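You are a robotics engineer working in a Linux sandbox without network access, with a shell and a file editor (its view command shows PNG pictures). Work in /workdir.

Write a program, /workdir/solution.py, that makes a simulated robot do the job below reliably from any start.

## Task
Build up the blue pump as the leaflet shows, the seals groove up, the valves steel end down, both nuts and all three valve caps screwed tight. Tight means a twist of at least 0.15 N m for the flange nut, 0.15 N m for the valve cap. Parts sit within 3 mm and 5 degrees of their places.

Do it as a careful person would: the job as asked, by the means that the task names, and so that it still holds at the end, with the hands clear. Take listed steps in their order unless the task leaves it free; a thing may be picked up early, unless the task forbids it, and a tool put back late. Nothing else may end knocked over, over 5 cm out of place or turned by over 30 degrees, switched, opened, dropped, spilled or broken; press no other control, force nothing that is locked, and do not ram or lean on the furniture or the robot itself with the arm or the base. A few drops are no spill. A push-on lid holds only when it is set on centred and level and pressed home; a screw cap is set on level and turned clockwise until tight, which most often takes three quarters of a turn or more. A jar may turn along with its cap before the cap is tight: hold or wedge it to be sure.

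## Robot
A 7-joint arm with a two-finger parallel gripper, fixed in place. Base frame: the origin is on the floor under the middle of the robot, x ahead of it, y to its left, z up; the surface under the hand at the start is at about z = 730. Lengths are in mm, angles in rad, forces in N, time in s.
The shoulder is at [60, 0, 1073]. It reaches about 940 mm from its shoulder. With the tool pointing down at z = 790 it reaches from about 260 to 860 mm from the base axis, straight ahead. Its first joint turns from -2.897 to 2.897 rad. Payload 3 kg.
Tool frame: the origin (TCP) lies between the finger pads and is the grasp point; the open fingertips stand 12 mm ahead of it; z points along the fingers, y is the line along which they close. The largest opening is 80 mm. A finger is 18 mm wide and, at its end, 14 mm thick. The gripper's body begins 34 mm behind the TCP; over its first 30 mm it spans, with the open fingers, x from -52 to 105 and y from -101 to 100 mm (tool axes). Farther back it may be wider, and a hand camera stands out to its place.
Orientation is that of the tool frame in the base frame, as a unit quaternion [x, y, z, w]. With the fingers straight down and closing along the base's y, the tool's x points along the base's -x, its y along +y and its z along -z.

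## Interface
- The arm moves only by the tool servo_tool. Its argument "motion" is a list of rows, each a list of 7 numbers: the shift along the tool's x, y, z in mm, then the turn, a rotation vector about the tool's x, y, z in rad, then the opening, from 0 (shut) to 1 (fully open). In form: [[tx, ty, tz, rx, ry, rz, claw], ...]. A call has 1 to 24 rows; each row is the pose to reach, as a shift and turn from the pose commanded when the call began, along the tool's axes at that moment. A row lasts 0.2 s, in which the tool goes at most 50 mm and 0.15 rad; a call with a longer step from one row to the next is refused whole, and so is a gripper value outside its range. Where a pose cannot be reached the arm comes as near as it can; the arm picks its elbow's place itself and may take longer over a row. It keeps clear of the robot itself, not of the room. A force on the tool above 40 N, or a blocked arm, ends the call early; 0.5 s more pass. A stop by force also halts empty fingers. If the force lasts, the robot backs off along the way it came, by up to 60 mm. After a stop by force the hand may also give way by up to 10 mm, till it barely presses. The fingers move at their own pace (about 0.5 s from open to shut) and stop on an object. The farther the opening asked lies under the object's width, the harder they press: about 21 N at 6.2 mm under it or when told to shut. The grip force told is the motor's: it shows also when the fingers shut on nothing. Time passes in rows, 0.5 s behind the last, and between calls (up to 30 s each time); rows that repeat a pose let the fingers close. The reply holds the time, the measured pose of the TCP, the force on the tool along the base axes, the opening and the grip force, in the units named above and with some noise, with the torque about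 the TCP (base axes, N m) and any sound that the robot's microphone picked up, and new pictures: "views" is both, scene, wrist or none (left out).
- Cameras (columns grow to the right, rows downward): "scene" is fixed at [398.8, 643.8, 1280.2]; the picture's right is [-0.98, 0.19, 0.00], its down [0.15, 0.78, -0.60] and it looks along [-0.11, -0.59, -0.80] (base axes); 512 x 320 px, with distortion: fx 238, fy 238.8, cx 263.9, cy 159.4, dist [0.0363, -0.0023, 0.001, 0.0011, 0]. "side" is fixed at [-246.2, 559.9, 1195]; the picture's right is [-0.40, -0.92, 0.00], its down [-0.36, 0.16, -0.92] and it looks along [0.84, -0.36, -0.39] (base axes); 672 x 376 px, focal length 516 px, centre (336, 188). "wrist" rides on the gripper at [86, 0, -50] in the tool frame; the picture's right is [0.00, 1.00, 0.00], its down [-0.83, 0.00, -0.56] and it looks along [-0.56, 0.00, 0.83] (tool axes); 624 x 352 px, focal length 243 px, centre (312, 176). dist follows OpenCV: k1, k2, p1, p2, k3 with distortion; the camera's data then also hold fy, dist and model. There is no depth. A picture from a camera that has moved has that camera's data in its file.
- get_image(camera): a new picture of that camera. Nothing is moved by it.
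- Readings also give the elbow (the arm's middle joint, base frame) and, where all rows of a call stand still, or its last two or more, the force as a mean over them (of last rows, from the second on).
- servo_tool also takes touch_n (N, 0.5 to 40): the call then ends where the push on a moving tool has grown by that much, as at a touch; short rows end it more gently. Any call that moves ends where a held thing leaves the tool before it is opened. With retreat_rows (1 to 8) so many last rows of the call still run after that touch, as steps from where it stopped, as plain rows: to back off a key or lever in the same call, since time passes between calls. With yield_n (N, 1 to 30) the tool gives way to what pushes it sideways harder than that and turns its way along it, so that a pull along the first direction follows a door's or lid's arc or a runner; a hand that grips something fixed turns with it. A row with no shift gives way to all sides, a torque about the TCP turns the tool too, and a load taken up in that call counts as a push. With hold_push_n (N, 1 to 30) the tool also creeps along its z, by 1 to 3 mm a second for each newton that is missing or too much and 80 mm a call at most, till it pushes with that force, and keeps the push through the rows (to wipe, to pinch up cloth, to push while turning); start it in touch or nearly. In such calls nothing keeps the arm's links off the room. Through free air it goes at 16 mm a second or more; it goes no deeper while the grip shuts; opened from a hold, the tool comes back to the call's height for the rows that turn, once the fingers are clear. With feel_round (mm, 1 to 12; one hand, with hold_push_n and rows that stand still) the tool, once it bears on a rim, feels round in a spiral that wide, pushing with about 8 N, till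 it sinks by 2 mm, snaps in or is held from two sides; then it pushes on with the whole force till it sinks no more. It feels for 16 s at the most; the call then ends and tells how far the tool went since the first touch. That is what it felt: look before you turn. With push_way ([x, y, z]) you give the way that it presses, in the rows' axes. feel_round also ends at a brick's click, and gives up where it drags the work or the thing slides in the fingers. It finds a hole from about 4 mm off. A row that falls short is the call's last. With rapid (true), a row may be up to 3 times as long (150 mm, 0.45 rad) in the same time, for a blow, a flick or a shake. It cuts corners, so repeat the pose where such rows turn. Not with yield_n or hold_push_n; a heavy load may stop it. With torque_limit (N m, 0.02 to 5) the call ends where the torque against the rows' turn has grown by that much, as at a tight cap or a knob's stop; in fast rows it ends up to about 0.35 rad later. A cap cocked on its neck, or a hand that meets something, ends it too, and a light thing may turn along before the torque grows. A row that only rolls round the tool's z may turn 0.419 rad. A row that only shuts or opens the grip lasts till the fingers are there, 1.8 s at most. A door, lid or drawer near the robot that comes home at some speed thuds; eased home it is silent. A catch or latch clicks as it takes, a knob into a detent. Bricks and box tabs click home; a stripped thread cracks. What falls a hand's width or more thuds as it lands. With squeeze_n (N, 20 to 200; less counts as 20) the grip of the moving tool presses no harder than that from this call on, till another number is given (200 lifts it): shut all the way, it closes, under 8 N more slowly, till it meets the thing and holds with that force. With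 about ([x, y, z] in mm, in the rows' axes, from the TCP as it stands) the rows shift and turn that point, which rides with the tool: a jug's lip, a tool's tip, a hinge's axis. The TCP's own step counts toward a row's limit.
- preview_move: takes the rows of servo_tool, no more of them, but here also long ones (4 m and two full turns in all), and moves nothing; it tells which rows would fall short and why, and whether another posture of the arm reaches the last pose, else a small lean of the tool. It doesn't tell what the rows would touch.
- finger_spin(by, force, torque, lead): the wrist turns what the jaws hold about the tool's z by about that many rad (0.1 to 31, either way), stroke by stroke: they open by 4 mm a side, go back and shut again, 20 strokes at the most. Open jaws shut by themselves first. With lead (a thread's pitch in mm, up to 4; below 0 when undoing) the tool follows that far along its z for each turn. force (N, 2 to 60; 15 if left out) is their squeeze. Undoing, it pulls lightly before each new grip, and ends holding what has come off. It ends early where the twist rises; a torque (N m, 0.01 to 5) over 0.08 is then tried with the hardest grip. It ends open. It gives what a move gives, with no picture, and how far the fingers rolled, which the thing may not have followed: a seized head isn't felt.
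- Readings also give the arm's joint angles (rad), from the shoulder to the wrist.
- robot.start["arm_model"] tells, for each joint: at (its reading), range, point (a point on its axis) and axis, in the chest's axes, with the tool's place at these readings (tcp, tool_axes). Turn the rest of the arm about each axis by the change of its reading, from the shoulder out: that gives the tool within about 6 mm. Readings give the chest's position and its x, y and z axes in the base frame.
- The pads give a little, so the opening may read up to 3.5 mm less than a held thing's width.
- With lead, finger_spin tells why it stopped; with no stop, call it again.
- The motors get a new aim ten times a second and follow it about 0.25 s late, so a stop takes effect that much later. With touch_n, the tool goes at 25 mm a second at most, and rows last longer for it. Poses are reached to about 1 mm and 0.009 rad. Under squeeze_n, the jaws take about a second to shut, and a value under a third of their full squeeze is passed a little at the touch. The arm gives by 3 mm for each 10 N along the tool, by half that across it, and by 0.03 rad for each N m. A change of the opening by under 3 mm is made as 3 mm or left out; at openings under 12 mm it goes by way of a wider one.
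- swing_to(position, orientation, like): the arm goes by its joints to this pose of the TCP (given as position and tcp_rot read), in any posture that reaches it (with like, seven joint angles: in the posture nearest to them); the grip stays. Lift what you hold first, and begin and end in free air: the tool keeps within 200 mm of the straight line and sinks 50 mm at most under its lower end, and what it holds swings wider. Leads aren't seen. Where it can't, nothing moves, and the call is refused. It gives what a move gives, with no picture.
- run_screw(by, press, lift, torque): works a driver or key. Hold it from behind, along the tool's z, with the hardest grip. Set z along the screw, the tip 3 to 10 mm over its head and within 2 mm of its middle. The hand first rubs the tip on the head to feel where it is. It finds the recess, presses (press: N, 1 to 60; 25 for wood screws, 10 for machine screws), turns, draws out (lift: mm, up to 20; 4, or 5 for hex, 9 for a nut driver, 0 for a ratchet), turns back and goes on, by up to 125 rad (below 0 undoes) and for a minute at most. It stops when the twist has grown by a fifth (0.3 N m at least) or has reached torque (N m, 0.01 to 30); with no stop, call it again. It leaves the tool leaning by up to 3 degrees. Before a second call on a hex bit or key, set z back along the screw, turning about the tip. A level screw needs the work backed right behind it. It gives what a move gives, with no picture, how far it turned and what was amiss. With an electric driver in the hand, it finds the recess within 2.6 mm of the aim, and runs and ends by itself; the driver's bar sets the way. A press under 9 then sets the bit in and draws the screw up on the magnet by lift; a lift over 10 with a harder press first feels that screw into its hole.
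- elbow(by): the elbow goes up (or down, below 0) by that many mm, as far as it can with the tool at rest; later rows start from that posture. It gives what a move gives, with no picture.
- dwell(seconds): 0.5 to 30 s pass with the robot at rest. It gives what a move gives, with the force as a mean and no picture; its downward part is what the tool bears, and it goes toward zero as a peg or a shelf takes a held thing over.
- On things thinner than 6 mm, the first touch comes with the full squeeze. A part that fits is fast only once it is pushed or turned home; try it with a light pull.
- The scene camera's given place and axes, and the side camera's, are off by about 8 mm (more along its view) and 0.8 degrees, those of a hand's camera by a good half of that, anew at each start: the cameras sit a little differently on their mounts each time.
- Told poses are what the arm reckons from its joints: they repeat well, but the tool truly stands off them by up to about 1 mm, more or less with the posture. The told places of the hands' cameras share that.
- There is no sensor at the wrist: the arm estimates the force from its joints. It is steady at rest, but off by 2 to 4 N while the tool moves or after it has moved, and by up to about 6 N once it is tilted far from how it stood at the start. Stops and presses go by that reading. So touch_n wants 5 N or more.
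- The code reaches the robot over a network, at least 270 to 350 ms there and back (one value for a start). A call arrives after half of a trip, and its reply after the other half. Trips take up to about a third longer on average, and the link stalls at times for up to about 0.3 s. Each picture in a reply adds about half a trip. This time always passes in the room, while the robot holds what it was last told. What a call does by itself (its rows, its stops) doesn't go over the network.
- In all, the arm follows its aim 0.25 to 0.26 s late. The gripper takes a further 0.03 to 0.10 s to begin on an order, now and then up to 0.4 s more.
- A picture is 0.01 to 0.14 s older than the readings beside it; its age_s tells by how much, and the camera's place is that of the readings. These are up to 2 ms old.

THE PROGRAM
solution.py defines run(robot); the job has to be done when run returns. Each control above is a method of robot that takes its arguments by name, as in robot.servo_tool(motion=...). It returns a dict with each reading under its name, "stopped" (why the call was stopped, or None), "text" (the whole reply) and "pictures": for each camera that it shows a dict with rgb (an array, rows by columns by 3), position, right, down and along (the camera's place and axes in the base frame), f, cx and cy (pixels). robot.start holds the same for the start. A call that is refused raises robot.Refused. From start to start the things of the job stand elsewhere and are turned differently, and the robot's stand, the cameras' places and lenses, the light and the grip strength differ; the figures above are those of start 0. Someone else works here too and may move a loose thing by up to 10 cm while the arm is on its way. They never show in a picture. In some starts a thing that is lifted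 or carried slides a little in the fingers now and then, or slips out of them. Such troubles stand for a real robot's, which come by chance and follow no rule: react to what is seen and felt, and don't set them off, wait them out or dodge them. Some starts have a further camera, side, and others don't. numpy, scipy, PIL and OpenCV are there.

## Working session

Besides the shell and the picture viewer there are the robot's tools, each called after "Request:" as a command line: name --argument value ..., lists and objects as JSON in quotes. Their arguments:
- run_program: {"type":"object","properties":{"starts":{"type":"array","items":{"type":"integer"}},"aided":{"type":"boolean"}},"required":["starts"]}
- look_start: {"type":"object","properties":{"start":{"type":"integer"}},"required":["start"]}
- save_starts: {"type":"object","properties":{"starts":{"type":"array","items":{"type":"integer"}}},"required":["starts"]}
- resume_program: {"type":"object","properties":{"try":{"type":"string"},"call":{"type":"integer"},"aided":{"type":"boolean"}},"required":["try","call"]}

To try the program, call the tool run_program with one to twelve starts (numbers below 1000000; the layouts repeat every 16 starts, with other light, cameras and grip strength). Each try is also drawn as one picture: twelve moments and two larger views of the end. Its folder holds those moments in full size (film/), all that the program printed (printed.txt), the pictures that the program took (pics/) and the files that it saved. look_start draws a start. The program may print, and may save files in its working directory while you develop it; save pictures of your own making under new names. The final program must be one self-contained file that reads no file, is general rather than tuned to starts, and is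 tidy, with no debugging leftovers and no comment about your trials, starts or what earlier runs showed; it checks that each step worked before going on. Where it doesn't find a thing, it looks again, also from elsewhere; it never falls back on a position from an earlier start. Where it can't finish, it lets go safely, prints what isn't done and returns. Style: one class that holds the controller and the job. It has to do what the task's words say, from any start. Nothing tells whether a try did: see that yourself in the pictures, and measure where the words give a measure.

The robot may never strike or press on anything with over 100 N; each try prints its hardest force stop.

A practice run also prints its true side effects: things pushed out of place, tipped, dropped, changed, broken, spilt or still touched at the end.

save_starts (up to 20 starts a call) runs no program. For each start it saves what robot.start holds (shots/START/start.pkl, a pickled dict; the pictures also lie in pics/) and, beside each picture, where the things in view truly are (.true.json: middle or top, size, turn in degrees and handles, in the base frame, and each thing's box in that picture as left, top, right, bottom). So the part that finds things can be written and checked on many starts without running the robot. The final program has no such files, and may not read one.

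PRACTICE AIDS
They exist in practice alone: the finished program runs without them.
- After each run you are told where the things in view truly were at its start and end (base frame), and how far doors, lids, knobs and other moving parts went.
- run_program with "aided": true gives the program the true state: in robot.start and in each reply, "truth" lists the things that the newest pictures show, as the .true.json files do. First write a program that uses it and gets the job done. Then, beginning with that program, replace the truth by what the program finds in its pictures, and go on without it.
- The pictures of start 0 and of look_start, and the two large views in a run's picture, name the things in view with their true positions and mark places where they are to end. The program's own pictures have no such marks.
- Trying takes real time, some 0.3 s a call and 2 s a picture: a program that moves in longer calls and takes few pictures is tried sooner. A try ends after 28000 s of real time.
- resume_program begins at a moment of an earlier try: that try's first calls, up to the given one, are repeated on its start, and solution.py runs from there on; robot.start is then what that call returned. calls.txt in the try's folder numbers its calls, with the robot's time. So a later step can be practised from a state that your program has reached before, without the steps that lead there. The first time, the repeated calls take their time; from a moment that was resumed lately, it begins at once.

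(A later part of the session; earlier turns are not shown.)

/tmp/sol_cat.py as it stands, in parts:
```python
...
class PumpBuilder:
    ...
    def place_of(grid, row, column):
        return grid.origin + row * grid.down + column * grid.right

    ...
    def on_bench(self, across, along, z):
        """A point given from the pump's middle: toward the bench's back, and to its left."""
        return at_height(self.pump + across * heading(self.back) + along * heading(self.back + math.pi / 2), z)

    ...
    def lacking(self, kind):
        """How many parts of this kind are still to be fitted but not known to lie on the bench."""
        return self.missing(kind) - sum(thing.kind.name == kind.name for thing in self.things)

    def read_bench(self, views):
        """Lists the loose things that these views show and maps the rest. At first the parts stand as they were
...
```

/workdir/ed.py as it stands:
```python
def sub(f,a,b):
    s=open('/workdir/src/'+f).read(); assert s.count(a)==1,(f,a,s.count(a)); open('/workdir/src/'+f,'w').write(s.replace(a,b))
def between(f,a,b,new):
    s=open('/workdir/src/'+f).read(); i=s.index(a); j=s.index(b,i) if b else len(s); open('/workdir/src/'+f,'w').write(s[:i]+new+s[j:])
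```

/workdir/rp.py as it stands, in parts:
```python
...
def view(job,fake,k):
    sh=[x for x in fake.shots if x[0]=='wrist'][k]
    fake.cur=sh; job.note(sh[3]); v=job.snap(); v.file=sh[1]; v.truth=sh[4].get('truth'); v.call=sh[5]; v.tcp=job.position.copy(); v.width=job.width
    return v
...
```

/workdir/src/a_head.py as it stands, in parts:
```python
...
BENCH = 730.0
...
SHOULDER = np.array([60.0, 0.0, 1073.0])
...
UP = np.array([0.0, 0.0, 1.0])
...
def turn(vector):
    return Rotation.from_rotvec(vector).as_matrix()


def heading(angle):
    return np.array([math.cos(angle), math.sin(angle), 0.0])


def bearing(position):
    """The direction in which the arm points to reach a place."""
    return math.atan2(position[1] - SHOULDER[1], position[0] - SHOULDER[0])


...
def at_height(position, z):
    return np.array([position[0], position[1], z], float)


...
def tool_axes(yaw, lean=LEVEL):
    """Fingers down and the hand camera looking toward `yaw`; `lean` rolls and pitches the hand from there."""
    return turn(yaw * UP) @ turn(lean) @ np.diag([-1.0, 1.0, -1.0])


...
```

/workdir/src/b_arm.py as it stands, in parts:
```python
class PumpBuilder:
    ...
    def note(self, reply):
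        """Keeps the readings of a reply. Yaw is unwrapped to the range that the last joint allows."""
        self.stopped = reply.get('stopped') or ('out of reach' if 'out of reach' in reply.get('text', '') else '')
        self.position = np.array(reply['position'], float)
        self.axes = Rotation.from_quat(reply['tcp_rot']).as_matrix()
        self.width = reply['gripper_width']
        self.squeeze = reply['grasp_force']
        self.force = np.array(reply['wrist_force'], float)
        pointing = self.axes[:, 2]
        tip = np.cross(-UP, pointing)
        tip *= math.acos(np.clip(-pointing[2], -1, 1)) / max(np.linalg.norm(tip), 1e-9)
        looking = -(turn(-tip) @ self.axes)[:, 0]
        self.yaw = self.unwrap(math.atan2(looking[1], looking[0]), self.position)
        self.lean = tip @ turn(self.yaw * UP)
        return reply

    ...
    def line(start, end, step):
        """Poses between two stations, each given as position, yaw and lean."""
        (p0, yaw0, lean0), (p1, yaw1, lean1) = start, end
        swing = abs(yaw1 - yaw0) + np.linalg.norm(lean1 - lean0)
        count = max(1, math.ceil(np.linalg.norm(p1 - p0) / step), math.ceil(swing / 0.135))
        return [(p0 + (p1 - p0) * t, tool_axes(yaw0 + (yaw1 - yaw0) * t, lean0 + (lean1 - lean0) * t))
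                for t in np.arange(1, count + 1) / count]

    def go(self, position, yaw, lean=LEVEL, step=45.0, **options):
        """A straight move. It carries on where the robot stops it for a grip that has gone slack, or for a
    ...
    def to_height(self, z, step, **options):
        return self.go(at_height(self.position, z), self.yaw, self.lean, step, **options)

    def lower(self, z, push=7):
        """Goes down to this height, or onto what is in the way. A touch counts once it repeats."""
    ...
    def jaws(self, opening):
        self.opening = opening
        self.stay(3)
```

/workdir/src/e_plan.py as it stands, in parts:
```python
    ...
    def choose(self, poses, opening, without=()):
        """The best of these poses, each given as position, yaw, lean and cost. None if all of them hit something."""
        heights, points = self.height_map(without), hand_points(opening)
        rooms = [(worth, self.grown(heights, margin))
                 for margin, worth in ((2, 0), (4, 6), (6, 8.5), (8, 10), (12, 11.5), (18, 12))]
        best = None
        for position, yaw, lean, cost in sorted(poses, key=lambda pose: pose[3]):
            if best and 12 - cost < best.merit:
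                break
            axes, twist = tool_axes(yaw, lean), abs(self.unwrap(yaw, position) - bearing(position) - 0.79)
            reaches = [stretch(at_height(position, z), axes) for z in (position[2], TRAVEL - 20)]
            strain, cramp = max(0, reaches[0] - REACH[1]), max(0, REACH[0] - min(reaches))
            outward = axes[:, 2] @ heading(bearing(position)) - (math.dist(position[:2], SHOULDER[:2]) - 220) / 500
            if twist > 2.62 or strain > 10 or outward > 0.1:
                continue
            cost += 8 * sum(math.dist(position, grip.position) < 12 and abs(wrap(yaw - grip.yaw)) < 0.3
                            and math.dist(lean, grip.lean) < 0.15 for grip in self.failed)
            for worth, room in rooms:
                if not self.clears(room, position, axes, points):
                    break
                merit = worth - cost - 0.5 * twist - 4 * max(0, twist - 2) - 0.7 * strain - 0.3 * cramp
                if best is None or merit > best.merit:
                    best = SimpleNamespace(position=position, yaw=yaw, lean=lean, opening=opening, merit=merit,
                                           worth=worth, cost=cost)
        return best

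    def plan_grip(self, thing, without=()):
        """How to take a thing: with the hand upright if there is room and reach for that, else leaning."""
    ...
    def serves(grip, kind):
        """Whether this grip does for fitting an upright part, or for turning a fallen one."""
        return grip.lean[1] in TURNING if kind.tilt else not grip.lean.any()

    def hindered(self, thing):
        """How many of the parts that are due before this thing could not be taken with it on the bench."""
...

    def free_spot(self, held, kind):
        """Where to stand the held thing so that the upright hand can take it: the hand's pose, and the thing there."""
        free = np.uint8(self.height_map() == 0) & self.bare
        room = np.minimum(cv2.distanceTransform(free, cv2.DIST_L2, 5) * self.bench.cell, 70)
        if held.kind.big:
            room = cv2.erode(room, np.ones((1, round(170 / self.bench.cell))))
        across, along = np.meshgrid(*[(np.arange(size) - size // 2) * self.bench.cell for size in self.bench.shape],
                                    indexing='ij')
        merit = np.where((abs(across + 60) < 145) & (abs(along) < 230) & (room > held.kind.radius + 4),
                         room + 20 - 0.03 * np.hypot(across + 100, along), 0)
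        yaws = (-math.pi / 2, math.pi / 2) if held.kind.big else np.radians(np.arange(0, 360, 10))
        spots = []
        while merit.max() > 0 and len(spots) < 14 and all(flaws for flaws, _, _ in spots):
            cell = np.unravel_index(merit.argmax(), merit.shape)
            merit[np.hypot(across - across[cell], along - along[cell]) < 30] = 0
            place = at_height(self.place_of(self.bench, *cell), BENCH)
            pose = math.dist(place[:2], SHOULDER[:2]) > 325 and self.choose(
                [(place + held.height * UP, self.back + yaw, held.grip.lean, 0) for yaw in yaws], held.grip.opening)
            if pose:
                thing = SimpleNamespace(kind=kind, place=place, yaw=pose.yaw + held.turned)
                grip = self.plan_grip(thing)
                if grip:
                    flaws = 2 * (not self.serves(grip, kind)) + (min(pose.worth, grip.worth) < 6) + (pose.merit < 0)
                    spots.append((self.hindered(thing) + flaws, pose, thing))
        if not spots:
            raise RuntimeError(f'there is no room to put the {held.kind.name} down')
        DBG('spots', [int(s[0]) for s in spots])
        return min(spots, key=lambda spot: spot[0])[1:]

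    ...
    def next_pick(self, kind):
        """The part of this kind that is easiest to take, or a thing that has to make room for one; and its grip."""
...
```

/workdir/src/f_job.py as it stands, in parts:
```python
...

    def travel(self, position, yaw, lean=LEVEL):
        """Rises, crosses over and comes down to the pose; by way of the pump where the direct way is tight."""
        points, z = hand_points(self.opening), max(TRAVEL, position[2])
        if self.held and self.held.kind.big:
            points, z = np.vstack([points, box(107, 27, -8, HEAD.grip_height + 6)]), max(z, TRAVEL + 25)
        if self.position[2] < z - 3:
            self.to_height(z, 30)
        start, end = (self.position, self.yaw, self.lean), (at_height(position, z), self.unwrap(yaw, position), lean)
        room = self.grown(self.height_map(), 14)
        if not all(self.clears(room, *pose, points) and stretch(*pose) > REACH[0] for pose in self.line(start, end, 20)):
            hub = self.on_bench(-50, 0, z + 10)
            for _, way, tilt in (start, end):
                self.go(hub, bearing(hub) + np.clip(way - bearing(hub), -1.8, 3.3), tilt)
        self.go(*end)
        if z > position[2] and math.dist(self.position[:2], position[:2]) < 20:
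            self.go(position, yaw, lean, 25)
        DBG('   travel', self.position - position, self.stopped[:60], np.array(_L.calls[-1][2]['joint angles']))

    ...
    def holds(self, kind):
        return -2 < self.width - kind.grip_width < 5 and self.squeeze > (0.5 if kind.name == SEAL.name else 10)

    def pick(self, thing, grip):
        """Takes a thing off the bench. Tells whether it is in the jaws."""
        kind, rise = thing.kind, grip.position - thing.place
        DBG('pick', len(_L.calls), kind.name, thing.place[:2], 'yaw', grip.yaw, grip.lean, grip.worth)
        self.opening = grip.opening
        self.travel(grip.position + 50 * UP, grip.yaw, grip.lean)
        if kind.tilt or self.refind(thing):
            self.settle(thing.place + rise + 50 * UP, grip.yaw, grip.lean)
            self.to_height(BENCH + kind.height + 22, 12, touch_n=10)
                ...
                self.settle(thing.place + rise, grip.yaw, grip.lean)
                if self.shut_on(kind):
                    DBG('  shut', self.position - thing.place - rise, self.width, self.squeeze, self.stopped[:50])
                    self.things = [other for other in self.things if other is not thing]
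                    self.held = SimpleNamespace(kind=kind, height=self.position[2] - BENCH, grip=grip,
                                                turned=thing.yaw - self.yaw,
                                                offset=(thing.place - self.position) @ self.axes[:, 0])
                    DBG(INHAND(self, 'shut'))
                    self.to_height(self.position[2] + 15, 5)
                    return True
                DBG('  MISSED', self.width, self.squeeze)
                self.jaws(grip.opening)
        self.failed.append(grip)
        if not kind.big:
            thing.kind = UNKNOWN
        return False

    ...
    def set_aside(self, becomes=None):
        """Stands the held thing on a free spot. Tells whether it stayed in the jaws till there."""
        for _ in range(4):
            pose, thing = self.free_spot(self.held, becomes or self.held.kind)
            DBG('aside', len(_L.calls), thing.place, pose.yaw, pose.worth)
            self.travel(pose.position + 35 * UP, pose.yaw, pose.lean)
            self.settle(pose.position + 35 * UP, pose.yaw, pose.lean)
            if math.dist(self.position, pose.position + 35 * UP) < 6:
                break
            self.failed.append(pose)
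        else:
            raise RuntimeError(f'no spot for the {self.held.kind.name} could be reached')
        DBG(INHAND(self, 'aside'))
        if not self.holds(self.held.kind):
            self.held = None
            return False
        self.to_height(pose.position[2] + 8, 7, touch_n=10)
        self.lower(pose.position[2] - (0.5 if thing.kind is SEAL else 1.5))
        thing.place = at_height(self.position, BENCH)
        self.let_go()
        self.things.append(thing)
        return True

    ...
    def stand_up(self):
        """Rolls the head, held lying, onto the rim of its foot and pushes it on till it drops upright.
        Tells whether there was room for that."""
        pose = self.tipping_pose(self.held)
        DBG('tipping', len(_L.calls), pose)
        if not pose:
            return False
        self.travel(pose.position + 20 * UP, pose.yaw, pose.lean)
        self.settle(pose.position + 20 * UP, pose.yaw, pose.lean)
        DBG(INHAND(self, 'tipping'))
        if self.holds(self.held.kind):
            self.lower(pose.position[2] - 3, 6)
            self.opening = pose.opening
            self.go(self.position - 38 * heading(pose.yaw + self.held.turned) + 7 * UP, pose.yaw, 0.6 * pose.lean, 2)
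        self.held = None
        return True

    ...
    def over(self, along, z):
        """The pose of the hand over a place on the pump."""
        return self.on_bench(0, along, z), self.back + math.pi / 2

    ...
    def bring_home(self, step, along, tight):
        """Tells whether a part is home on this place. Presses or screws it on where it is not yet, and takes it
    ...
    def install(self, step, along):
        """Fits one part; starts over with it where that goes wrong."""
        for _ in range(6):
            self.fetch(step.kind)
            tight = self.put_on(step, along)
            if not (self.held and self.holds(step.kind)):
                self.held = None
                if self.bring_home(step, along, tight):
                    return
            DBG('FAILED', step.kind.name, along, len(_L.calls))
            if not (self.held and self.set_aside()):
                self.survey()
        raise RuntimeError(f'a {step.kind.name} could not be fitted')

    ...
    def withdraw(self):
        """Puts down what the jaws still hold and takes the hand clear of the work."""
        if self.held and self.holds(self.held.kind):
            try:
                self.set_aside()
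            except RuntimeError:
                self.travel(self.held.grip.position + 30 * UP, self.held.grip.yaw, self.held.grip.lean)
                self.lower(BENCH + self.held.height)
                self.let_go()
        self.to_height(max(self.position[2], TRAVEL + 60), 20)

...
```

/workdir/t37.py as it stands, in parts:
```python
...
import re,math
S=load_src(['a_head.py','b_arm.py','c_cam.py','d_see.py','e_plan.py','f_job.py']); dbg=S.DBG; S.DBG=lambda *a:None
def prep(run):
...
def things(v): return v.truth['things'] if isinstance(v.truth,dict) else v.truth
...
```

```bash
cd /workdir && cat > /tmp/e5.py <<'E'
import sys; sys.path.insert(0,'/workdir')
from ed import *
between('b_arm.py','        """Poses between two stations','    def go(','''        """Poses between two stations, each given as position, yaw and lean. The lean does not swing round with the
        yaw, since that may flip the wrist over."""
        (p0, yaw0, lean0), (p1, yaw1, lean1) = start, end
        tip0, tip1 = turn(yaw0 * UP) @ lean0, turn(yaw1 * UP) @ lean1
        swing = abs(yaw1 - yaw0) + np.linalg.norm(tip1 - tip0)
        count = max(1, math.ceil(np.linalg.norm(p1 - p0) / step), math.ceil(swing / 0.135))
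        return [(p0 + (p1 - p0) * t, turn(tip0 + (tip1 - tip0) * t) @ tool_axes(yaw0 + (yaw1 - yaw0) * t))
                for t in np.arange(1, count + 1) / count]

''')
sub('b_arm.py',"""        self.force = np.array(reply['wrist_force'], float)
""","""        self.force = np.array(reply['wrist_force'], float)
        self.joints = reply['joint angles']
""")
sub('e_plan.py',"""            outward = axes[:, 2] @ heading(bearing(position)) - (math.dist(position[:2], SHOULDER[:2]) - 220) / 500
            if twist > 2.62 or strain > 10 or outward > 0.1:
                continue
""","""            outward, distance = axes[:, 2] @ heading(bearing(position)), math.dist(position[:2], SHOULDER[:2])
            if twist > 2.62 or strain > 10 or outward > max(0.03, (distance - 350) / 520):
                continue
            cost += 10 * max(0, outward - max(0, distance - 360) / 800)
""")
between('e_plan.py',"        yaws = (-math.pi / 2, math.pi / 2) if held.kind.big","        if not spots:","""        spots = []
        while merit.max() > 0 and len(spots) < 14 and all(flaws for flaws, _, _ in spots):
            cell = np.unravel_index(merit.argmax(), merit.shape)
            merit[np.hypot(across - across[cell], along - along[cell]) < 30] = 0
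            place = at_height(self.place_of(self.bench, *cell), BENCH)
            ways = self.ways_down(held, kind, place) if math.dist(place[:2], SHOULDER[:2]) > 335 else []
            if ways:
                flaws, pose, thing = min(ways, key=lambda way: (way[0], -way[1].merit))
                spots.append((flaws + self.hindered(thing), pose, thing))
""")
sub('e_plan.py','    def free_spot(self','''    def ways_down(self, held, kind, place):
        """Ways to put the held thing down at this place, each as the count of its flaws, the hand's pose, and the
        thing as it is then. For a thing on its side the yaw decides how it can be taken again."""
        yaws = (-math.pi / 2, math.pi / 2) if held.kind.big else np.radians(np.arange(0, 360, 10))
        ways = []
        for choice in yaws[::3, None] if 0 < kind.tilt < math.pi else [yaws]:
            pose = self.choose([(place + held.height * UP, self.back + yaw, held.grip.lean, 0) for yaw in choice],
                               held.grip.opening)
            thing = pose and SimpleNamespace(kind=kind, place=place, yaw=pose.yaw + held.turned)
            grip = pose and self.plan_grip(thing)
            if grip:
                flaws = 2 * (not self.serves(grip, kind)) + (min(pose.worth, grip.worth) < 6) + (pose.merit < 0)
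                ways.append((flaws, pose, thing))
        return ways

    def free_spot(self''')
sub('f_job.py',"""            for _, way, tilt in (start, end):
                self.go(hub, bearing(hub) + np.clip(way - bearing(hub), -1.8, 3.3), tilt)
""","""            for _, way, _ in (start, end):
                self.go(hub, bearing(hub) + np.clip(way - bearing(hub), -1.8, 3.3))
""")
sub('f_job.py',"""            self.to_height(z, 30)
        start, end""","""            self.to_height(z, 30)
        if abs(self.joints[4]) > 2.4:
            self.unflip()
        start, end""")
sub('f_job.py',"    def travel(self",'''    def unflip(self):
        """Swings a wrist that has flipped over back, high above the bench."""
        self.to_height(1000, 30)
        position = self.on_bench(-90, 0, 1040)
        way = bearing(position)
        self.note(self.robot.swing_to(position=position.tolist(), like=[way, 0, 0, 2.2, 0, 0.95, 0],
                                      orientation=Rotation.from_matrix(tool_axes(way)).as_quat().tolist()))

    def travel(self''')
sub('f_job.py',"""                    self.to_height(self.position[2] + 15, 5)
                    return True
""","""                    self.to_height(self.position[2] + 15, 5)
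                    return self.still_held()
""")
sub('f_job.py',"    def pick(self",'''    def still_held(self):
        if self.held and not self.holds(self.held.kind):
            self.held = None
        return bool(self.held)

    def pick(self''')
sub('f_job.py',"""        if not self.holds(self.held.kind):
            self.held = None
            return False
""","""        if not self.still_held():
            return False
""")
sub('f_job.py',"""            if not (self.held and self.holds(step.kind)):
                self.held = None
                if self.bring_home(step, along, tight):
                    return
""","""            if not self.still_held() and self.bring_home(step, along, tight):
                return
""")
sub('f_job.py',"        if self.held and self.holds(self.held.kind):\n            try","        if self.still_held():\n            try")
sub('f_job.py',"""        if self.holds(self.held.kind):
            self.lower(pose.position[2] - 3, 6)
            self.opening = pose.opening
""","""        if self.still_held():
            self.lower(pose.position[2] - 3, 6)
            self.jaws(pose.opening)
""")
E
python3 /tmp/e5.py && sh mk.sh && cat > t41.py <<'E'
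"""plan all picks offline on the first survey of one run per layout"""
from t37 import *
import time
from multiprocessing import Pool
def one(run):
    job,f,W,V=prep(run); vs=V[1:7]+[view(job,f,k) for k in range(15,27)]
    t0=time.time(); job.read_bench(vs); out=[]
    lack=[k.name for k in S.SMALL if job.lacking(k)>0]
    while job.to_do:
        step,along=job.to_do[0]
        for _ in range(6):
            thing,grip=job.next_pick(step.kind)
            if not thing: out.append(f'NO {step.kind.name}'); break
            job.things=[t for t in job.things if t is not thing]
            if thing.kind is step.kind and not grip.lean.any():
                if grip.worth<6 or grip.merit<2: out.append(f'{thing.kind.name[:3]} w{grip.worth} m{grip.merit:.0f}')
                break
            held=S.SimpleNamespace(kind=thing.kind,height=grip.position[2]-730,grip=grip,turned=thing.yaw-grip.yaw)
            b=S.bearing(grip.position); o=S.tool_axes(grip.yaw,grip.lean)[:,2]@S.heading(b)
            try: pose,new=job.free_spot(held,thing.kind)
            except RuntimeError: out.append('NO ROOM'); break
            job.things.append(new)
            out.append(f"[{thing.kind.name[:3]} r{math.dist(thing.place[:2],(60,0)):.0f} {grip.lean[0]:.2f},{grip.lean[1]:.1f} out{o:.2f} w{grip.worth}>{pose.worth}]")
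        job.head_on|=step.kind is S.HEAD; job.to_do.pop(0)
    return f"{int(run.split('start')[1])%16} {lack or ''} "+' '.join(out)
if __name__=='__main__':
    R={}
    for run in sorted(glob.glob('runs/04[1-9]_*')+glob.glob('runs/05*')):
        if os.path.exists(run+'/log.pkl'): R[int(run.split('start')[1])%16]=run
    print(len(R),os.cpu_count())
    with Pool(4) as p:
        for l in p.map(one,[R[k] for k in sorted(R)]): print(l)
E
time OMP_NUM_THREADS=1 python3 t41.py
```

```text
13 2
0  [sea r580 0.00,0.2 out-0.04 w11.5>12]
1  [hea r444 -0.17,0.0 out0.17 w10>12] [nut r755 0.00,-0.2 out0.04 w11.5>12] nut w6 m2 [cap r644 0.00,0.1 out0.10 w10>12]
2  [ret r846 0.00,0.6 out0.45 w8.5>12] [ret r681 0.00,0.5 out-0.48 w10>12] [hea r505 -0.09,0.0 out0.08 w8.5>11.5] [nut r696 0.00,-0.4 out0.31 w11.5>8.5] [nut r748 0.00,0.1 out-0.10 w6>12]
3  [dow r639 0.00,0.5 out-0.47 w11.5>12] [sea r544 0.00,-0.3 out0.09 w11.5>11.5]
4  [hea r463 -0.17,0.0 out0.17 w0>11.5]
5  [hea r440 -0.17,0.0 out0.15 w0>11.5]
7  [val r526 0.00,-0.2 out-0.20 w11.5>11.5] [cap r251 0.00,0.3 out-0.29 w12>12]
9  [hea r476 0.00,0.0 out0.00 w12>12] [ret r526 0.00,-0.2 out0.18 w0>12] [cap r597 0.00,-0.2 out0.16 w10>12]
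10  [ret r616 0.00,0.2 out-0.13 w11.5>12] NO head [nut r824 0.24,-0.1 out0.25 w10>12]
12  [hea r336 0.00,0.0 out0.00 w12>12] [ret r431 0.00,-0.1 out0.10 w8.5>12] [nut r722 0.00,-0.2 out0.17 w11.5>6] [cap r549 0.00,-0.3 out0.14 w11.5>11.5]
13  [hea r380 0.00,0.0 out0.00 w10>12] [dow r445 0.08,-0.1 out0.12 w0>11.5] [cap r595 0.00,-0.2 out-0.18 w11.5>11.5]
14  [nut r842 0.16,-0.3 out0.32 w12>12] [cap r613 0.00,-0.4 out-0.01 w10>10]
15  [dow r694 0.00,0.3 out-0.28 w11.5>12] [hea r479 0.00,0.0 out0.00 w10>12] [dow r544 0.00,-0.2 out0.19 w6>12] [ret r696 0.00,0.4 out-0.36 w11.5>12]
real	0m58.872s
user	1m50.966s
sys	0m2.196s
```

```bash
cd /workdir; ls; wc -l src/*.py; cat src/a_head.py src/b_arm.py
```

```text
__pycache__
cl.py
crops.py
devlog.py
ed.py
exp.py
fit0.py
geo.py
jt.py
last.py
lib0.py
lib1.py
mk.sh
mkdev.py
mkds.py
mkfd.py
mkih.py
mkmaps.py
mkx.sh
mont.py
o.sh
pics
rp.py
rs.py
runs
shots
slips.py
solution.py
src
src_v1
src_v2
src_v3
src_v4
st.py
start0
t1.py
t10.py
t11.py
t12.py
t13.py
t14.py
t15.py
t16.py
t17.py
t18.py
t19.py
t2.py
t20.py
t21.py
t22.py
t23.py
t24.py
t25.py
t26.py
t27.py
t28.py
t29.py
t3.py
t30.py
t31.py
t32.py
t33.py
t34.py
t35.py
t36.py
t37.py
t38.py
t39.py
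t4.py
t40.py
t41.py
t5.py
t6.py
t7.py
t8.py
t9.py
v
x
zoom.py
  364 src/a_head.py
  116 src/b_arm.py
  250 src/c_cam.py
  292 src/d_see.py
   69 src/dev.py
  167 src/e_plan.py
  420 src/f_job.py
   19 src/z_tmp.py
 1697 total
"""Builds up the blue triplex pump: dowels, retainers, seals, head, nuts, valves and caps."""
import math
from types import SimpleNamespace

import cv2
import numpy as np
from scipy import ndimage
from scipy.spatial.transform import Rotation

# Lengths in mm, angles in rad. Heights are in the base frame.
BENCH = 730.0
PLATE = BENCH + 64               # the pump's face, which carries the plungers and the studs
PLUNGER_TOP = PLATE + 28
STUD_TOP = PLATE + 63
HEAD_HEIGHT = 49.0
HEAD_TOP = PLATE + HEAD_HEIGHT
VALVE_FOOT = 5.5                 # how high the valve's steel end reaches
PLUNGERS = (-50.0, 0.0, 50.0)    # places along the pump, from its middle
STUDS = (-92.0, 92.0)
TRAVEL = STUD_TOP + 48           # the TCP's height on the way, clear of the studs
FINGERTIP = 12.0                 # how far the fingertips stand ahead of the TCP
SHOULDER = np.array([60.0, 0.0, 1073.0])
REACH = (220, 703)               # between which distances from the shoulder the wrist moves freely
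UP = np.array([0.0, 0.0, 1.0])
LEVEL = np.zeros(3)
MOUNT_SLACK = np.array([8, 8, 12, 0.015, 0.015, 0.015, 0.004])    # how far the hand camera's data may be off


def kind_of_part(name, rings, bore, flats, grip, looks):
    """`rings` gives radius and height from the foot to the top. `grip` gives the TCP's height above the foot and
    the opening that the jaws read when they hold it. `looks` gives, against the mat, the ranges of the lightness
    and the warmth of its rim and of the lightness of its middle."""
    kind = SimpleNamespace(name=name, rings=rings, radius=rings[0][0], height=rings[-1][1], bore=bore, flats=flats,
                           grip_height=grip[0], grip_width=grip[1], looks=np.array(looks), big=name == 'head', tilt=0.0)
    kind.upright, kind.middle = kind, kind.height / 2
    return kind


DOWEL = kind_of_part('dowel', ((7.5, 0), (7.5, 12)), 5.3, 0, (14, 14), ((-0.7, 0.4), (-0.1, 0.4), (-3, -0.5)))
RETAINER = kind_of_part('retainer', ((16, 0), (16, 10)), 9.3, 0, (14, 31), ((-0.3, 2), (0.2, 2), (-3, -0.2)))
SEAL = kind_of_part('seal', ((14, 0), (14, 8)), 9.25, 0, (13.5, 26), ((-3, -0.7), (-0.1, 0.4), (-3, -0.2)))
NUT = kind_of_part('nut', ((12, 0), (12, 2.5), (9, 14)), 5, 17, (17, 16.2), ((-0.2, 0.7), (-0.1, 0.2), (-3, -0.5)))
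VALVE = kind_of_part('valve', ((8, 0), (7.9, 24)), 0, 0, (27, 14.6), ((0.55, 2), (0.15, 0.55), (0.5, 2)))
CAP = kind_of_part('cap', ((13, 0), (13, 19)), 0, 24, (20, 23.2), ((-0.3, 2), (0.6, 2), (-0.3, 2)))
HEAD = kind_of_part('head', ((27, 0), (27, HEAD_HEIGHT)), 0, 0, (41, 47.2), ())
LYING_HEAD = kind_of_part('head', HEAD.rings, 0, 0, (45, 49.3), ())
FLIPPED_HEAD = kind_of_part('head', HEAD.rings, 0, 0, (41, 39.2), ())
JET = kind_of_part('stray jet', ((7, 0), (9, 7), (9, 13), (6, 20)), 0, 0, (0, 0), ((-0.3, 2), (0.6, 2), (-0.5, 2)))
UNKNOWN = kind_of_part('unknown thing', ((17, 0), (17, 26)), 0, 0, (0, 0), ())


def middle_height(kind, tilt):
    """How high the middle of a part is when it touches the bench at this tilt."""
    return max(radius * math.sin(tilt) - (z - kind.height / 2) * math.cos(tilt) for radius, z in kind.rings)


def fallen(upright, *states):
    """The ways in which a part may lie after a fall, each given as tilt and grip width. A quarter turn takes each
    to the one before, its `then`. The yaw of a fallen thing is where its top points."""
    kinds = [upright]
    for degrees, width in states:
        tilt = math.radians(degrees)
        middle = middle_height(upright, tilt)
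        kinds.append(SimpleNamespace(
            name=upright.name, upright=upright, tilt=tilt, then=kinds[-1], middle=middle,
            radius=math.hypot(upright.radius, upright.height / 2 * math.sin(tilt)),
            height=middle + middle_height(upright, math.pi - tilt), flats=0, big=False, grip_height=16.3,
            grip_width=width))
    return kinds[1:]


FALLEN = (*fallen(DOWEL, (90, 14)), *fallen(RETAINER, (90, 31)), *fallen(SEAL, (90, 26), (180, 26)),
          *fallen(NUT, (108, 20.5), (180, 20.5)), *fallen(VALVE, (90, 14.6), (180, 14.6)),
          *fallen(CAP, (90, 23.2), (180, 23.2)))
SMALL = (DOWEL, RETAINER, SEAL, NUT, VALVE, CAP)
TURNING = (0.9, -0.5)            # the pitches of the hand between which a fallen part is turned

# The drums of a part, each as radius, lower and upper end; and its bores at the foot and at the top.
SHAPES = {'dowel': ([(7.5, 0, 12)], (5.3, 5.3)),
          'retainer': ([(16, 0, 10)], (9.3, 9.3)),
          'seal': ([(14, 0, 8)], (9.25, 9.25)),
          'nut': ([(12, 0, 2.2), (8.5, 3, 13.5)], (5, 5)),
          'valve': ([(8, 0, VALVE_FOOT), (7.9, VALVE_FOOT, 24)], (3.8, 0)),
          'cap': ([(10, 0, 4.5), (13, 4.5, 7), (12, 7, 18.5)], (8.3, 0))}

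# What tells the ends of a part apart: the tone (lightness or warmth) that is higher on one ring than on another,
# by how much at least, and the two rings, each as radius and height.
MARKS = {'seal': (0, 0.2, (10, 8), (11.5, 8)), 'valve': (2, 0.0, (7.9, 21.5), (8, 2.7))}


def leaflet_step(kind, places, rim, release, seat, probe=0.0, push=8):
    """The part's foot meets `rim` where it is off its place, is let go at `release` and ends at `seat`.
    The fingertips, `probe` apart, then press on its top with the force `push`."""
    return SimpleNamespace(kind=kind, places=places, rim=rim, release=release, seat=seat, probe=probe, push=push)


STEPS = (leaflet_step(DOWEL, STUDS, STUD_TOP, PLATE + 22, PLATE, 12),
         leaflet_step(RETAINER, PLUNGERS, PLUNGER_TOP, PLATE + 10, PLATE, 20.5),
         leaflet_step(SEAL, PLUNGERS, PLUNGER_TOP, PLATE + 13, PLATE + RETAINER.height, 20.5, 13),
         leaflet_step(HEAD, (0.0,), STUD_TOP, PLATE, PLATE, 28, 15),
         leaflet_step(NUT, STUDS, STUD_TOP, STUD_TOP - 9, HEAD_TOP, 12),
         leaflet_step(VALVE, PLUNGERS, HEAD_TOP - 7, HEAD_TOP - 13, HEAD_TOP - 16),
         leaflet_step(CAP, PLUNGERS, HEAD_TOP + 8, HEAD_TOP - 4, HEAD_TOP - 4.5))
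TIPPING = 0.75                   # the roll at which the head nearly balances on the rim of its foot
THREAD_PITCH = 1.5
FLAT = math.pi / 3               # from one flat of a hexagon to the next
TIGHT = 0.3                      # N m
SEATED = 2.2                     # how high a part that is home may feel
SEARCH = ((0, 0), (1.3, 0), (-1.3, 0), (2.6, 0), (-2.6, 0), (0, 1), (0, -1), (3.9, 0), (-3.9, 0))    # tool x, y


def turn(vector):
    return Rotation.from_rotvec(vector).as_matrix()


def heading(angle):
    return np.array([math.cos(angle), math.sin(angle), 0.0])


def bearing(position):
    """The direction in which the arm points to reach a place."""
    return math.atan2(position[1] - SHOULDER[1], position[0] - SHOULDER[0])


def wrap(angle):
    return (angle + math.pi) % (2 * math.pi) - math.pi


def at_height(position, z):
    return np.array([position[0], position[1], z], float)


def ramp(value, low, high):
    return np.clip((value - low) / (high - low), 0, 1)


def blur(image, sigma):
    """A wide Gaussian blur, worked out at a quarter of the size."""
    small = cv2.resize(image, None, fx=0.25, fy=0.25, interpolation=cv2.INTER_AREA)
    return cv2.resize(cv2.GaussianBlur(small, (0, 0), sigma / 4), image.shape[1::-1])


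def disc(radius):
    size = 2 * round(radius) + 1
    return cv2.getStructuringElement(cv2.MORPH_ELLIPSE, (size, size))


def box(half_x, half_y, low, high):
    return np.array([(x, y, z) for x in (-half_x, half_x) for y in (-half_y, half_y) for z in (low, high)], float)


def post(y, radius, low, high):
    return np.vstack([arc((0, y, z), radius, 10)[:, :3] for z in (low, high)])


def tool_axes(yaw, lean=LEVEL):
    """Fingers down and the hand camera looking toward `yaw`; `lean` rolls and pitches the hand from there."""
    return turn(yaw * UP) @ turn(lean) @ np.diag([-1.0, 1.0, -1.0])


def pitched(angle):
    """The lean that lifts the hand camera and tips its view down, toward the vertical."""
    return np.array([0.0, angle, 0.0])


def stretch(position, axes):
    """The distance from the shoulder to the wrist at this pose; 719 with the arm straight."""
    last_joint = position - 207 * axes[:, 2] - SHOULDER
    axial = last_joint @ axes[:, 2]
    return math.hypot(math.sqrt(last_joint @ last_joint - axial ** 2) - 88, axial)


def wrist_points(position, axes):
    """Points on the underside of the wrist and the forearm at this pose."""
    last_joint = position - 207 * axes[:, 2]
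    aside = np.cross(axes[:, 2], SHOULDER - last_joint)
    aside /= np.linalg.norm(aside)
    wrist = last_joint + 88 * np.cross(aside, axes[:, 2])
    inward = (SHOULDER - wrist) / np.linalg.norm(SHOULDER - wrist)
    a, b = np.meshgrid(np.arange(-120, 121, 12), np.arange(-36, 160, 12))
    return wrist + a.reshape(-1, 1) * aside + b.reshape(-1, 1) * inward - 58 * UP


def hand_points(opening):
    """Points on the fingers, the gripper's body, its camera and the wrist, in the tool frame."""
    def sheet(xs, ys, zs, spacing=6):
        spans = [np.linspace(*span, 1 + math.ceil((span[1] - span[0]) / spacing)) for span in (xs, ys, zs)]
        return np.stack(np.meshgrid(*spans), -1).reshape(-1, 3)

    finger = np.vstack([sheet((-9, 9), (opening / 2, opening / 2 + thick), (z, z), 5)
                        for thick, z in ((14, 12), (18, 2), (22, -8), (26, -18))])
    return np.vstack([
        finger, finger * [1, -1, 1], sheet((-22, 22), (-102, 102), (-34, -34)),
        sheet((-32, 32), (-60, 60), (-45, -45), 8), sheet((-26, 26), (-102, 102), (-115, -55), 30),
        sheet((-52, -30), (-15, 15), (-43, -43)), sheet((76, 110), (-15, 15), (-45, -45)),
        sheet((-52, 110), (-15, 15), (-84, -72), 15), *[arc((0, 0, z), 50, 16)[:, :3] for z in (-120, -170, -220)]])


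def segment(a, b, count):
    """Points and tangents along a straight edge."""
    a, b = np.array(a, float), np.array(b, float)
    along = (np.arange(count)[:, None] + 0.5) / count
    return np.hstack([a + (b - a) * along, np.tile((b - a) / np.linalg.norm(b - a), (count, 1))])


def arc(centre, radius, count, middle=0.0, sweep=2 * math.pi):
    """Points and tangents along a level arc."""
    a = middle + sweep * ((np.arange(count) + 0.5) / count - 0.5)
    x, y, zero = np.cos(a), np.sin(a), np.zeros(count)
    return np.hstack([np.array(centre) + radius * np.stack([x, y, zero], 1), np.stack([-y, x, zero], 1)])


def flanks(centre, radius, low, high, count, eye):
    """The two outline edges of an upright cylinder, as seen from `eye`."""
    toward = eye[:2] - centre
    facing = math.atan2(toward[1], toward[0])
    aside = math.acos(min(1.0, radius / np.linalg.norm(toward)))
    feet = [centre + radius * heading(facing + side)[:2] for side in (-aside, aside)]
    return np.vstack([segment((*foot, low), (*foot, high), count) for foot in feet])


def slab(half_x, half_y, low, high, eye, spacing=5.0):
    """The outline of a flat box: its lower edges on the sides that face `eye`, else its upper ones."""
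    corners = [(half_x, -half_y), (half_x, half_y), (-half_x, half_y), (-half_x, -half_y)]
    facing = [eye[0] > half_x, eye[1] > half_y, eye[0] < -half_x, eye[1] < -half_y]
    edges = []
    for a, b, near in zip(corners, corners[1:] + corners[:1], facing):
        z = low if near else high
        edges.append(segment((*a, z), (*b, z), int(math.dist(a, b) / spacing)))
    return np.vstack(edges)


def unhidden(edges, eye, half_x, half_y, z):
    """Drops the edge points that a level rectangle at height z hides from `eye`."""
    share = (z - edges[:, 2]) / (eye[2] - edges[:, 2])
    crossing = edges[:, :2] + share[:, None] * (eye[:2] - edges[:, :2])
    return edges[(share <= 0) | (abs(crossing[:, 0]) > half_x) | (abs(crossing[:, 1]) > half_y)]


def pump_edges(eye):
    """Edges of the bare pump; x across it, y along it, z above the bench."""
    base = unhidden(unhidden(slab(52, 112, 2, 6.7, eye), eye, 27, 109, 58), eye, 39, 88, 37)
    plungers = [arc((0, y, 90.6), 9, 24) for y in PLUNGERS]
    studs = [flanks(np.array([0, y]), 4.8, 71, 121, 10, eye) for y in STUDS]
    return np.vstack([base, slab(24.15, 106.1, 51.6, 63.9, eye), *plungers, *studs])


def head_edges(eye, bores=(12, 5.4)):
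    """Edges on top of the head, in the same axes."""
    bosses = [arc((0, y, HEAD_HEIGHT), radius, 24) for y in PLUNGERS for radius in (20, bores[0])]
    ears = [arc((0, y, HEAD_HEIGHT), radius, 16) for y in STUDS for radius in (12.5, bores[1])]
    return np.vstack(bosses + ears)


def flipped_edges(eye):
    """Edges of the head upside down."""
    return head_edges(eye, (17, 8.4)) - [0, 0, 0.9, 0, 0, 0]


def lying_edges(eye):
    """Edges of the head on its side, its top toward x."""
    rims = [arc((0, y, z), radius, 9, math.pi, 2.2) for z in (0, HEAD_HEIGHT)
            for places, radius in ((PLUNGERS, 20), (STUDS, 12.5)) for y in places]
    webs = [segment((x, side * y, 2), (x, side * y, 30), 5) for side in (-1, 1)
            for x, y in ((-9, 17.9), (-9, 32.1), (-9, 67.9), (-9, 83.3), (0, 104.5))]
    tube = [segment((-20, -60, z), (-20, 60, z), 24) for z in (33, 43)]
    edges, tipped = np.vstack(rims + webs + tube), turn([0, math.radians(85), 0])
    return np.hstack([(edges[:, :3] - HEAD_HEIGHT / 2 * UP) @ tipped.T + 23 * UP, edges[:, 3:] @ tipped.T])


def upright_pattern(across, along):
    """Weights that answer to the pale rings on top of the head."""
    boss, ear = [np.min([np.hypot(across, along - at) for at in places], 0) for places in (PLUNGERS, STUDS)]
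    rings, holes, around = [zone / zone.sum() for zone in (
        (abs(boss - 16) < 4) | (abs(ear - 9) < 3.5), ear < 4.5,
        (abs(boss - 30) < 5) & (abs(across) > 25) | (abs(ear - 19) < 5) & (abs(along) > 78))]
    return rings - 0.3 * holes - 0.7 * around


def flipped_pattern(across, along):
    """Weights that answer to the thin rings of the head's foot."""
    boss, ear = [np.min([np.hypot(across, along - at) for at in places], 0) for places in (PLUNGERS, STUDS)]
    rings, beside = [zone / zone.sum() for zone in (
        (abs(boss - 18.2) < 1.8) | (abs(ear - 10.2) < 2),
        (abs(abs(boss - 18.2) - 4.5) < 1.5) & (abs(across) > 8) | (ear < 6.5))]
    return rings - beside


def lying_pattern(across, along):
    """Weights that answer to the outline of the head on its side."""
    body, sides, ends = [zone / zone.sum() for zone in (
        (abs(across) < 22) & (abs(along) < 102), (abs(abs(across) - 33) < 6) & (abs(along) < 102),
        (abs(across) < 22) & (abs(abs(along) - 112) < 6))]
    return body - 0.5 * sides - 0.3 * ends


def hexagon(flats, z, start=0.0):
    corners = [at_height(flats / math.sqrt(3) * heading(start + k * FLAT), z) for k in range(7)]
    return np.vstack([segment(a, b, 7)[1:-1] for a, b in zip(corners, corners[1:])])


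def part_edges(kind, eye):
    """Edges of an upright small part, from the middle of its foot."""
    top, facing = kind.rings[-1][0], math.atan2(eye[1], eye[0])
    edges = [hexagon(kind.flats, kind.height - 1.2) if kind.flats else arc((0, 0, kind.height - 0.6), top, 28)]
    if kind is not CAP:
        edges.append(arc((0, 0, VALVE_FOOT if kind is VALVE else 0.7), kind.radius, 14, facing, 2.8))
    if kind.bore:
        edges.append(arc((0, 0, kind.height - 0.4), kind.bore, 20))
    if not kind.flats and np.hypot(*eye[:2]) > 0.3 * eye[2]:
        edges.append(flanks(np.zeros(2), kind.radius, kind.height / 4, kind.height - 1, 3, eye))
    return np.vstack(edges)


def drum_edges(kind, eye):
    """All edges of a small part, in its own frame; a hexagon lies on a flat."""
    part = kind.upright
    drums, bores = SHAPES[part.name]
    edges = [arc((0, 0, z), bore, 16) for bore, z in zip(bores, (0, part.height)) if bore]
    for radius, low, high in drums:
        if 2 * radius != part.flats:
            edges.append(arc((0, 0, low), radius, 24))
            if high - low > 5:
                edges += [arc((0, 0, high), radius, 24),
                          flanks(np.zeros(2), radius, low, high, round((high - low) / 2), eye)]
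        elif not kind.tilt:
            edges.append(hexagon(part.flats, high))
        elif kind.tilt < math.pi:
            corners = [part.flats / math.sqrt(3) * heading((k + 0.5) * FLAT) for k in range(6)]
            edges += [hexagon(part.flats, high, FLAT / 2), *[segment(c + low * UP, c + high * UP, 4) for c in corners]]
    return np.vstack(edges)


def fallen_edges(kind, eye, edges=None):
    """The edges that `eye` sees of a small part as it lies, from the spot under its middle, its top toward x.
    `edges`, in the part's own frame, narrows the choice."""
    axes = turn([0, kind.tilt, 0])
    foot = kind.middle * UP - kind.upright.height / 2 * axes[:, 2]
    eye = (eye - foot) @ axes
    edges = drum_edges(kind, eye) if edges is None else edges
    way = eye - edges[:, None, :3]
    rays = edges[:, None, :3] + np.arange(1, 30)[:, None] * way / np.linalg.norm(way, axis=2, keepdims=True)
    out, up = np.hypot(rays[..., 0], rays[..., 1]), rays[..., 2]
    hidden = [(out < radius - 0.3) & (up > low) & (up < high) for radius, low, high in SHAPES[kind.name][0]]
    edges = edges[~np.any(hidden, (0, 2))]
    return np.hstack([foot + edges[:, :3] @ axes.T, edges[:, 3:] @ axes.T])


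def pump_solids():
    """Convex bodies that make up the bare pump."""
    return [box(52, 112, 0, 7), box(40, 92, 0, 48), box(25, 107, 0, 64), box(12, 122, 0, 45),
            *[post(y, 9.5, 64, 92) for y in PLUNGERS], *[post(y, 5.5, 64, 127) for y in STUDS]]


def head_solids(foot):
    return [box(25, 77, foot, foot + HEAD_HEIGHT), *[post(y, 13.5, foot, foot + HEAD_HEIGHT) for y in STUDS],
            box(9, 92, foot, foot + HEAD_HEIGHT)]


def solids_of(kind):
    """Convex bodies that make up a loose thing."""
    if kind.big:
        return head_solids(0) if kind is HEAD else [box(26, 106, 0, HEAD_HEIGHT)]
    return [post(0, kind.radius + 1, 0, kind.height)]
class PumpBuilder:
    """Moves the arm, reads the pictures and does the job."""

    def __init__(self, robot):
        self.robot = robot
        self.note(robot.start)
        self.opening = self.width
        self.mount = np.zeros(7)     # the hand camera's error: shift, turn, focal length
        self.pump = None             # middle of the pump's foot
        self.back = None             # direction from the bench's front to its back
        self.mat = None              # colour of the mat
        self.bench = None            # grid over the bench, for the three maps that follow
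        self.tape = None             # where the yellow lines run
        self.bare = None             # where nothing big stands on the mat
        self.fixed = None            # how tall the big things are
        self.things = []             # the loose things on the bench
        self.surveys = 0
        self.passed_over = []        # places at which a thing was taken for no part, once for each time
        self.failed = []             # grips that did not work
        self.to_do = [(step, along) for step in STEPS for along in step.places]
        self.held = None
        self.head_on = False

    # ------------------------------------------------------------------ arm

    def note(self, reply):
        """Keeps the readings of a reply. Yaw is unwrapped to the range that the last joint allows."""
        self.stopped = reply.get('stopped') or ('out of reach' if 'out of reach' in reply.get('text', '') else '')
        self.position = np.array(reply['position'], float)
        self.axes = Rotation.from_quat(reply['tcp_rot']).as_matrix()
        self.width = reply['gripper_width']
        self.squeeze = reply['grasp_force']
        self.force = np.array(reply['wrist_force'], float)
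        self.joints = reply['joint angles']
        pointing = self.axes[:, 2]
        tip = np.cross(-UP, pointing)
        tip *= math.acos(np.clip(-pointing[2], -1, 1)) / max(np.linalg.norm(tip), 1e-9)
        looking = -(turn(-tip) @ self.axes)[:, 0]
        self.yaw = self.unwrap(math.atan2(looking[1], looking[0]), self.position)
        self.lean = tip @ turn(self.yaw * UP)
        return reply

    @staticmethod
    def unwrap(yaw, position):
        middle = bearing(position) + 0.79
        return middle + wrap(yaw - middle)

    def rows(self, poses, origin):
        """Poses in the base frame as rows of a call that begins at the pose `origin`."""
        position, axes = origin
        return [[*map(float, axes.T @ (p - position)), *map(float, Rotation.from_matrix(axes.T @ r).as_rotvec()),
                 float(np.clip(self.opening / 80, 0, 1))] for p, r in poses]

    def follow(self, poses, **options):
        """Runs through the poses. Tells whether it got to the last one without a stop."""
        origin = self.position, self.axes
        for first in range(0, len(poses), 20):
            chunk = poses[first:first + 20]
            self.note(self.robot.servo_tool(motion=self.rows(chunk, origin), views='none', **options))
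            if self.stopped:
                return False
            origin = chunk[-1]
        return True

    @staticmethod
    def line(start, end, step):
        """Poses between two stations, each given as position, yaw and lean. The lean does not swing round with the
        yaw, since that may flip the wrist over."""
        (p0, yaw0, lean0), (p1, yaw1, lean1) = start, end
        tip0, tip1 = turn(yaw0 * UP) @ lean0, turn(yaw1 * UP) @ lean1
        swing = abs(yaw1 - yaw0) + np.linalg.norm(tip1 - tip0)
        count = max(1, math.ceil(np.linalg.norm(p1 - p0) / step), math.ceil(swing / 0.135))
        return [(p0 + (p1 - p0) * t, turn(tip0 + (tip1 - tip0) * t) @ tool_axes(yaw0 + (yaw1 - yaw0) * t))
                for t in np.arange(1, count + 1) / count]

    def go(self, position, yaw, lean=LEVEL, step=45.0, **options):
        """A straight move. It carries on where the robot stops it for a grip that has gone slack, or for a
        posture out of which the arm is still working its way."""
        end = np.array(position, float), self.unwrap(yaw, position), lean
        for _ in range(12):
            before = self.position
            self.follow(self.line((self.position, self.yaw, self.lean), end, step), **options)
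            if not ('left the tool' in self.stopped or 'reach' in self.stopped and math.dist(before, self.position) > 4):
                break
        return not self.stopped

    def to_height(self, z, step, **options):
        return self.go(at_height(self.position, z), self.yaw, self.lean, step, **options)

    def lower(self, z, push=7):
        """Goes down to this height, or onto what is in the way. A touch counts once it repeats."""
        for _ in range(6):
            before = self.position[2]
            self.to_height(z, 2, touch_n=push)
            DBG('   lower', self.position[2] - z, bool(self.stopped), self.force)
            if not z + 1 < self.position[2] < before - 1:
                return

    def settle(self, position, yaw, lean=LEVEL, tolerance=0.45):
        """Works off the small error that a move leaves."""
        axes = tool_axes(yaw, lean)
        for _ in range(5):
            off = position - self.position
            twist = Rotation.from_matrix(axes @ self.axes.T).as_rotvec()
            if np.linalg.norm(off[:2]) < tolerance and abs(off[2]) < 0.8 and np.linalg.norm(twist) < 0.009:
                return
            gain = min(0.7, 30 / np.linalg.norm(off), 0.1 / max(np.linalg.norm(twist), 1e-9))
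            self.follow([(self.position + gain * off, turn(gain * twist) @ self.axes)])

    def stay(self, rows, **options):
        return self.follow([(self.position, self.axes)] * rows, **options)

    def jaws(self, opening):
        self.opening = opening
        self.stay(3)
```

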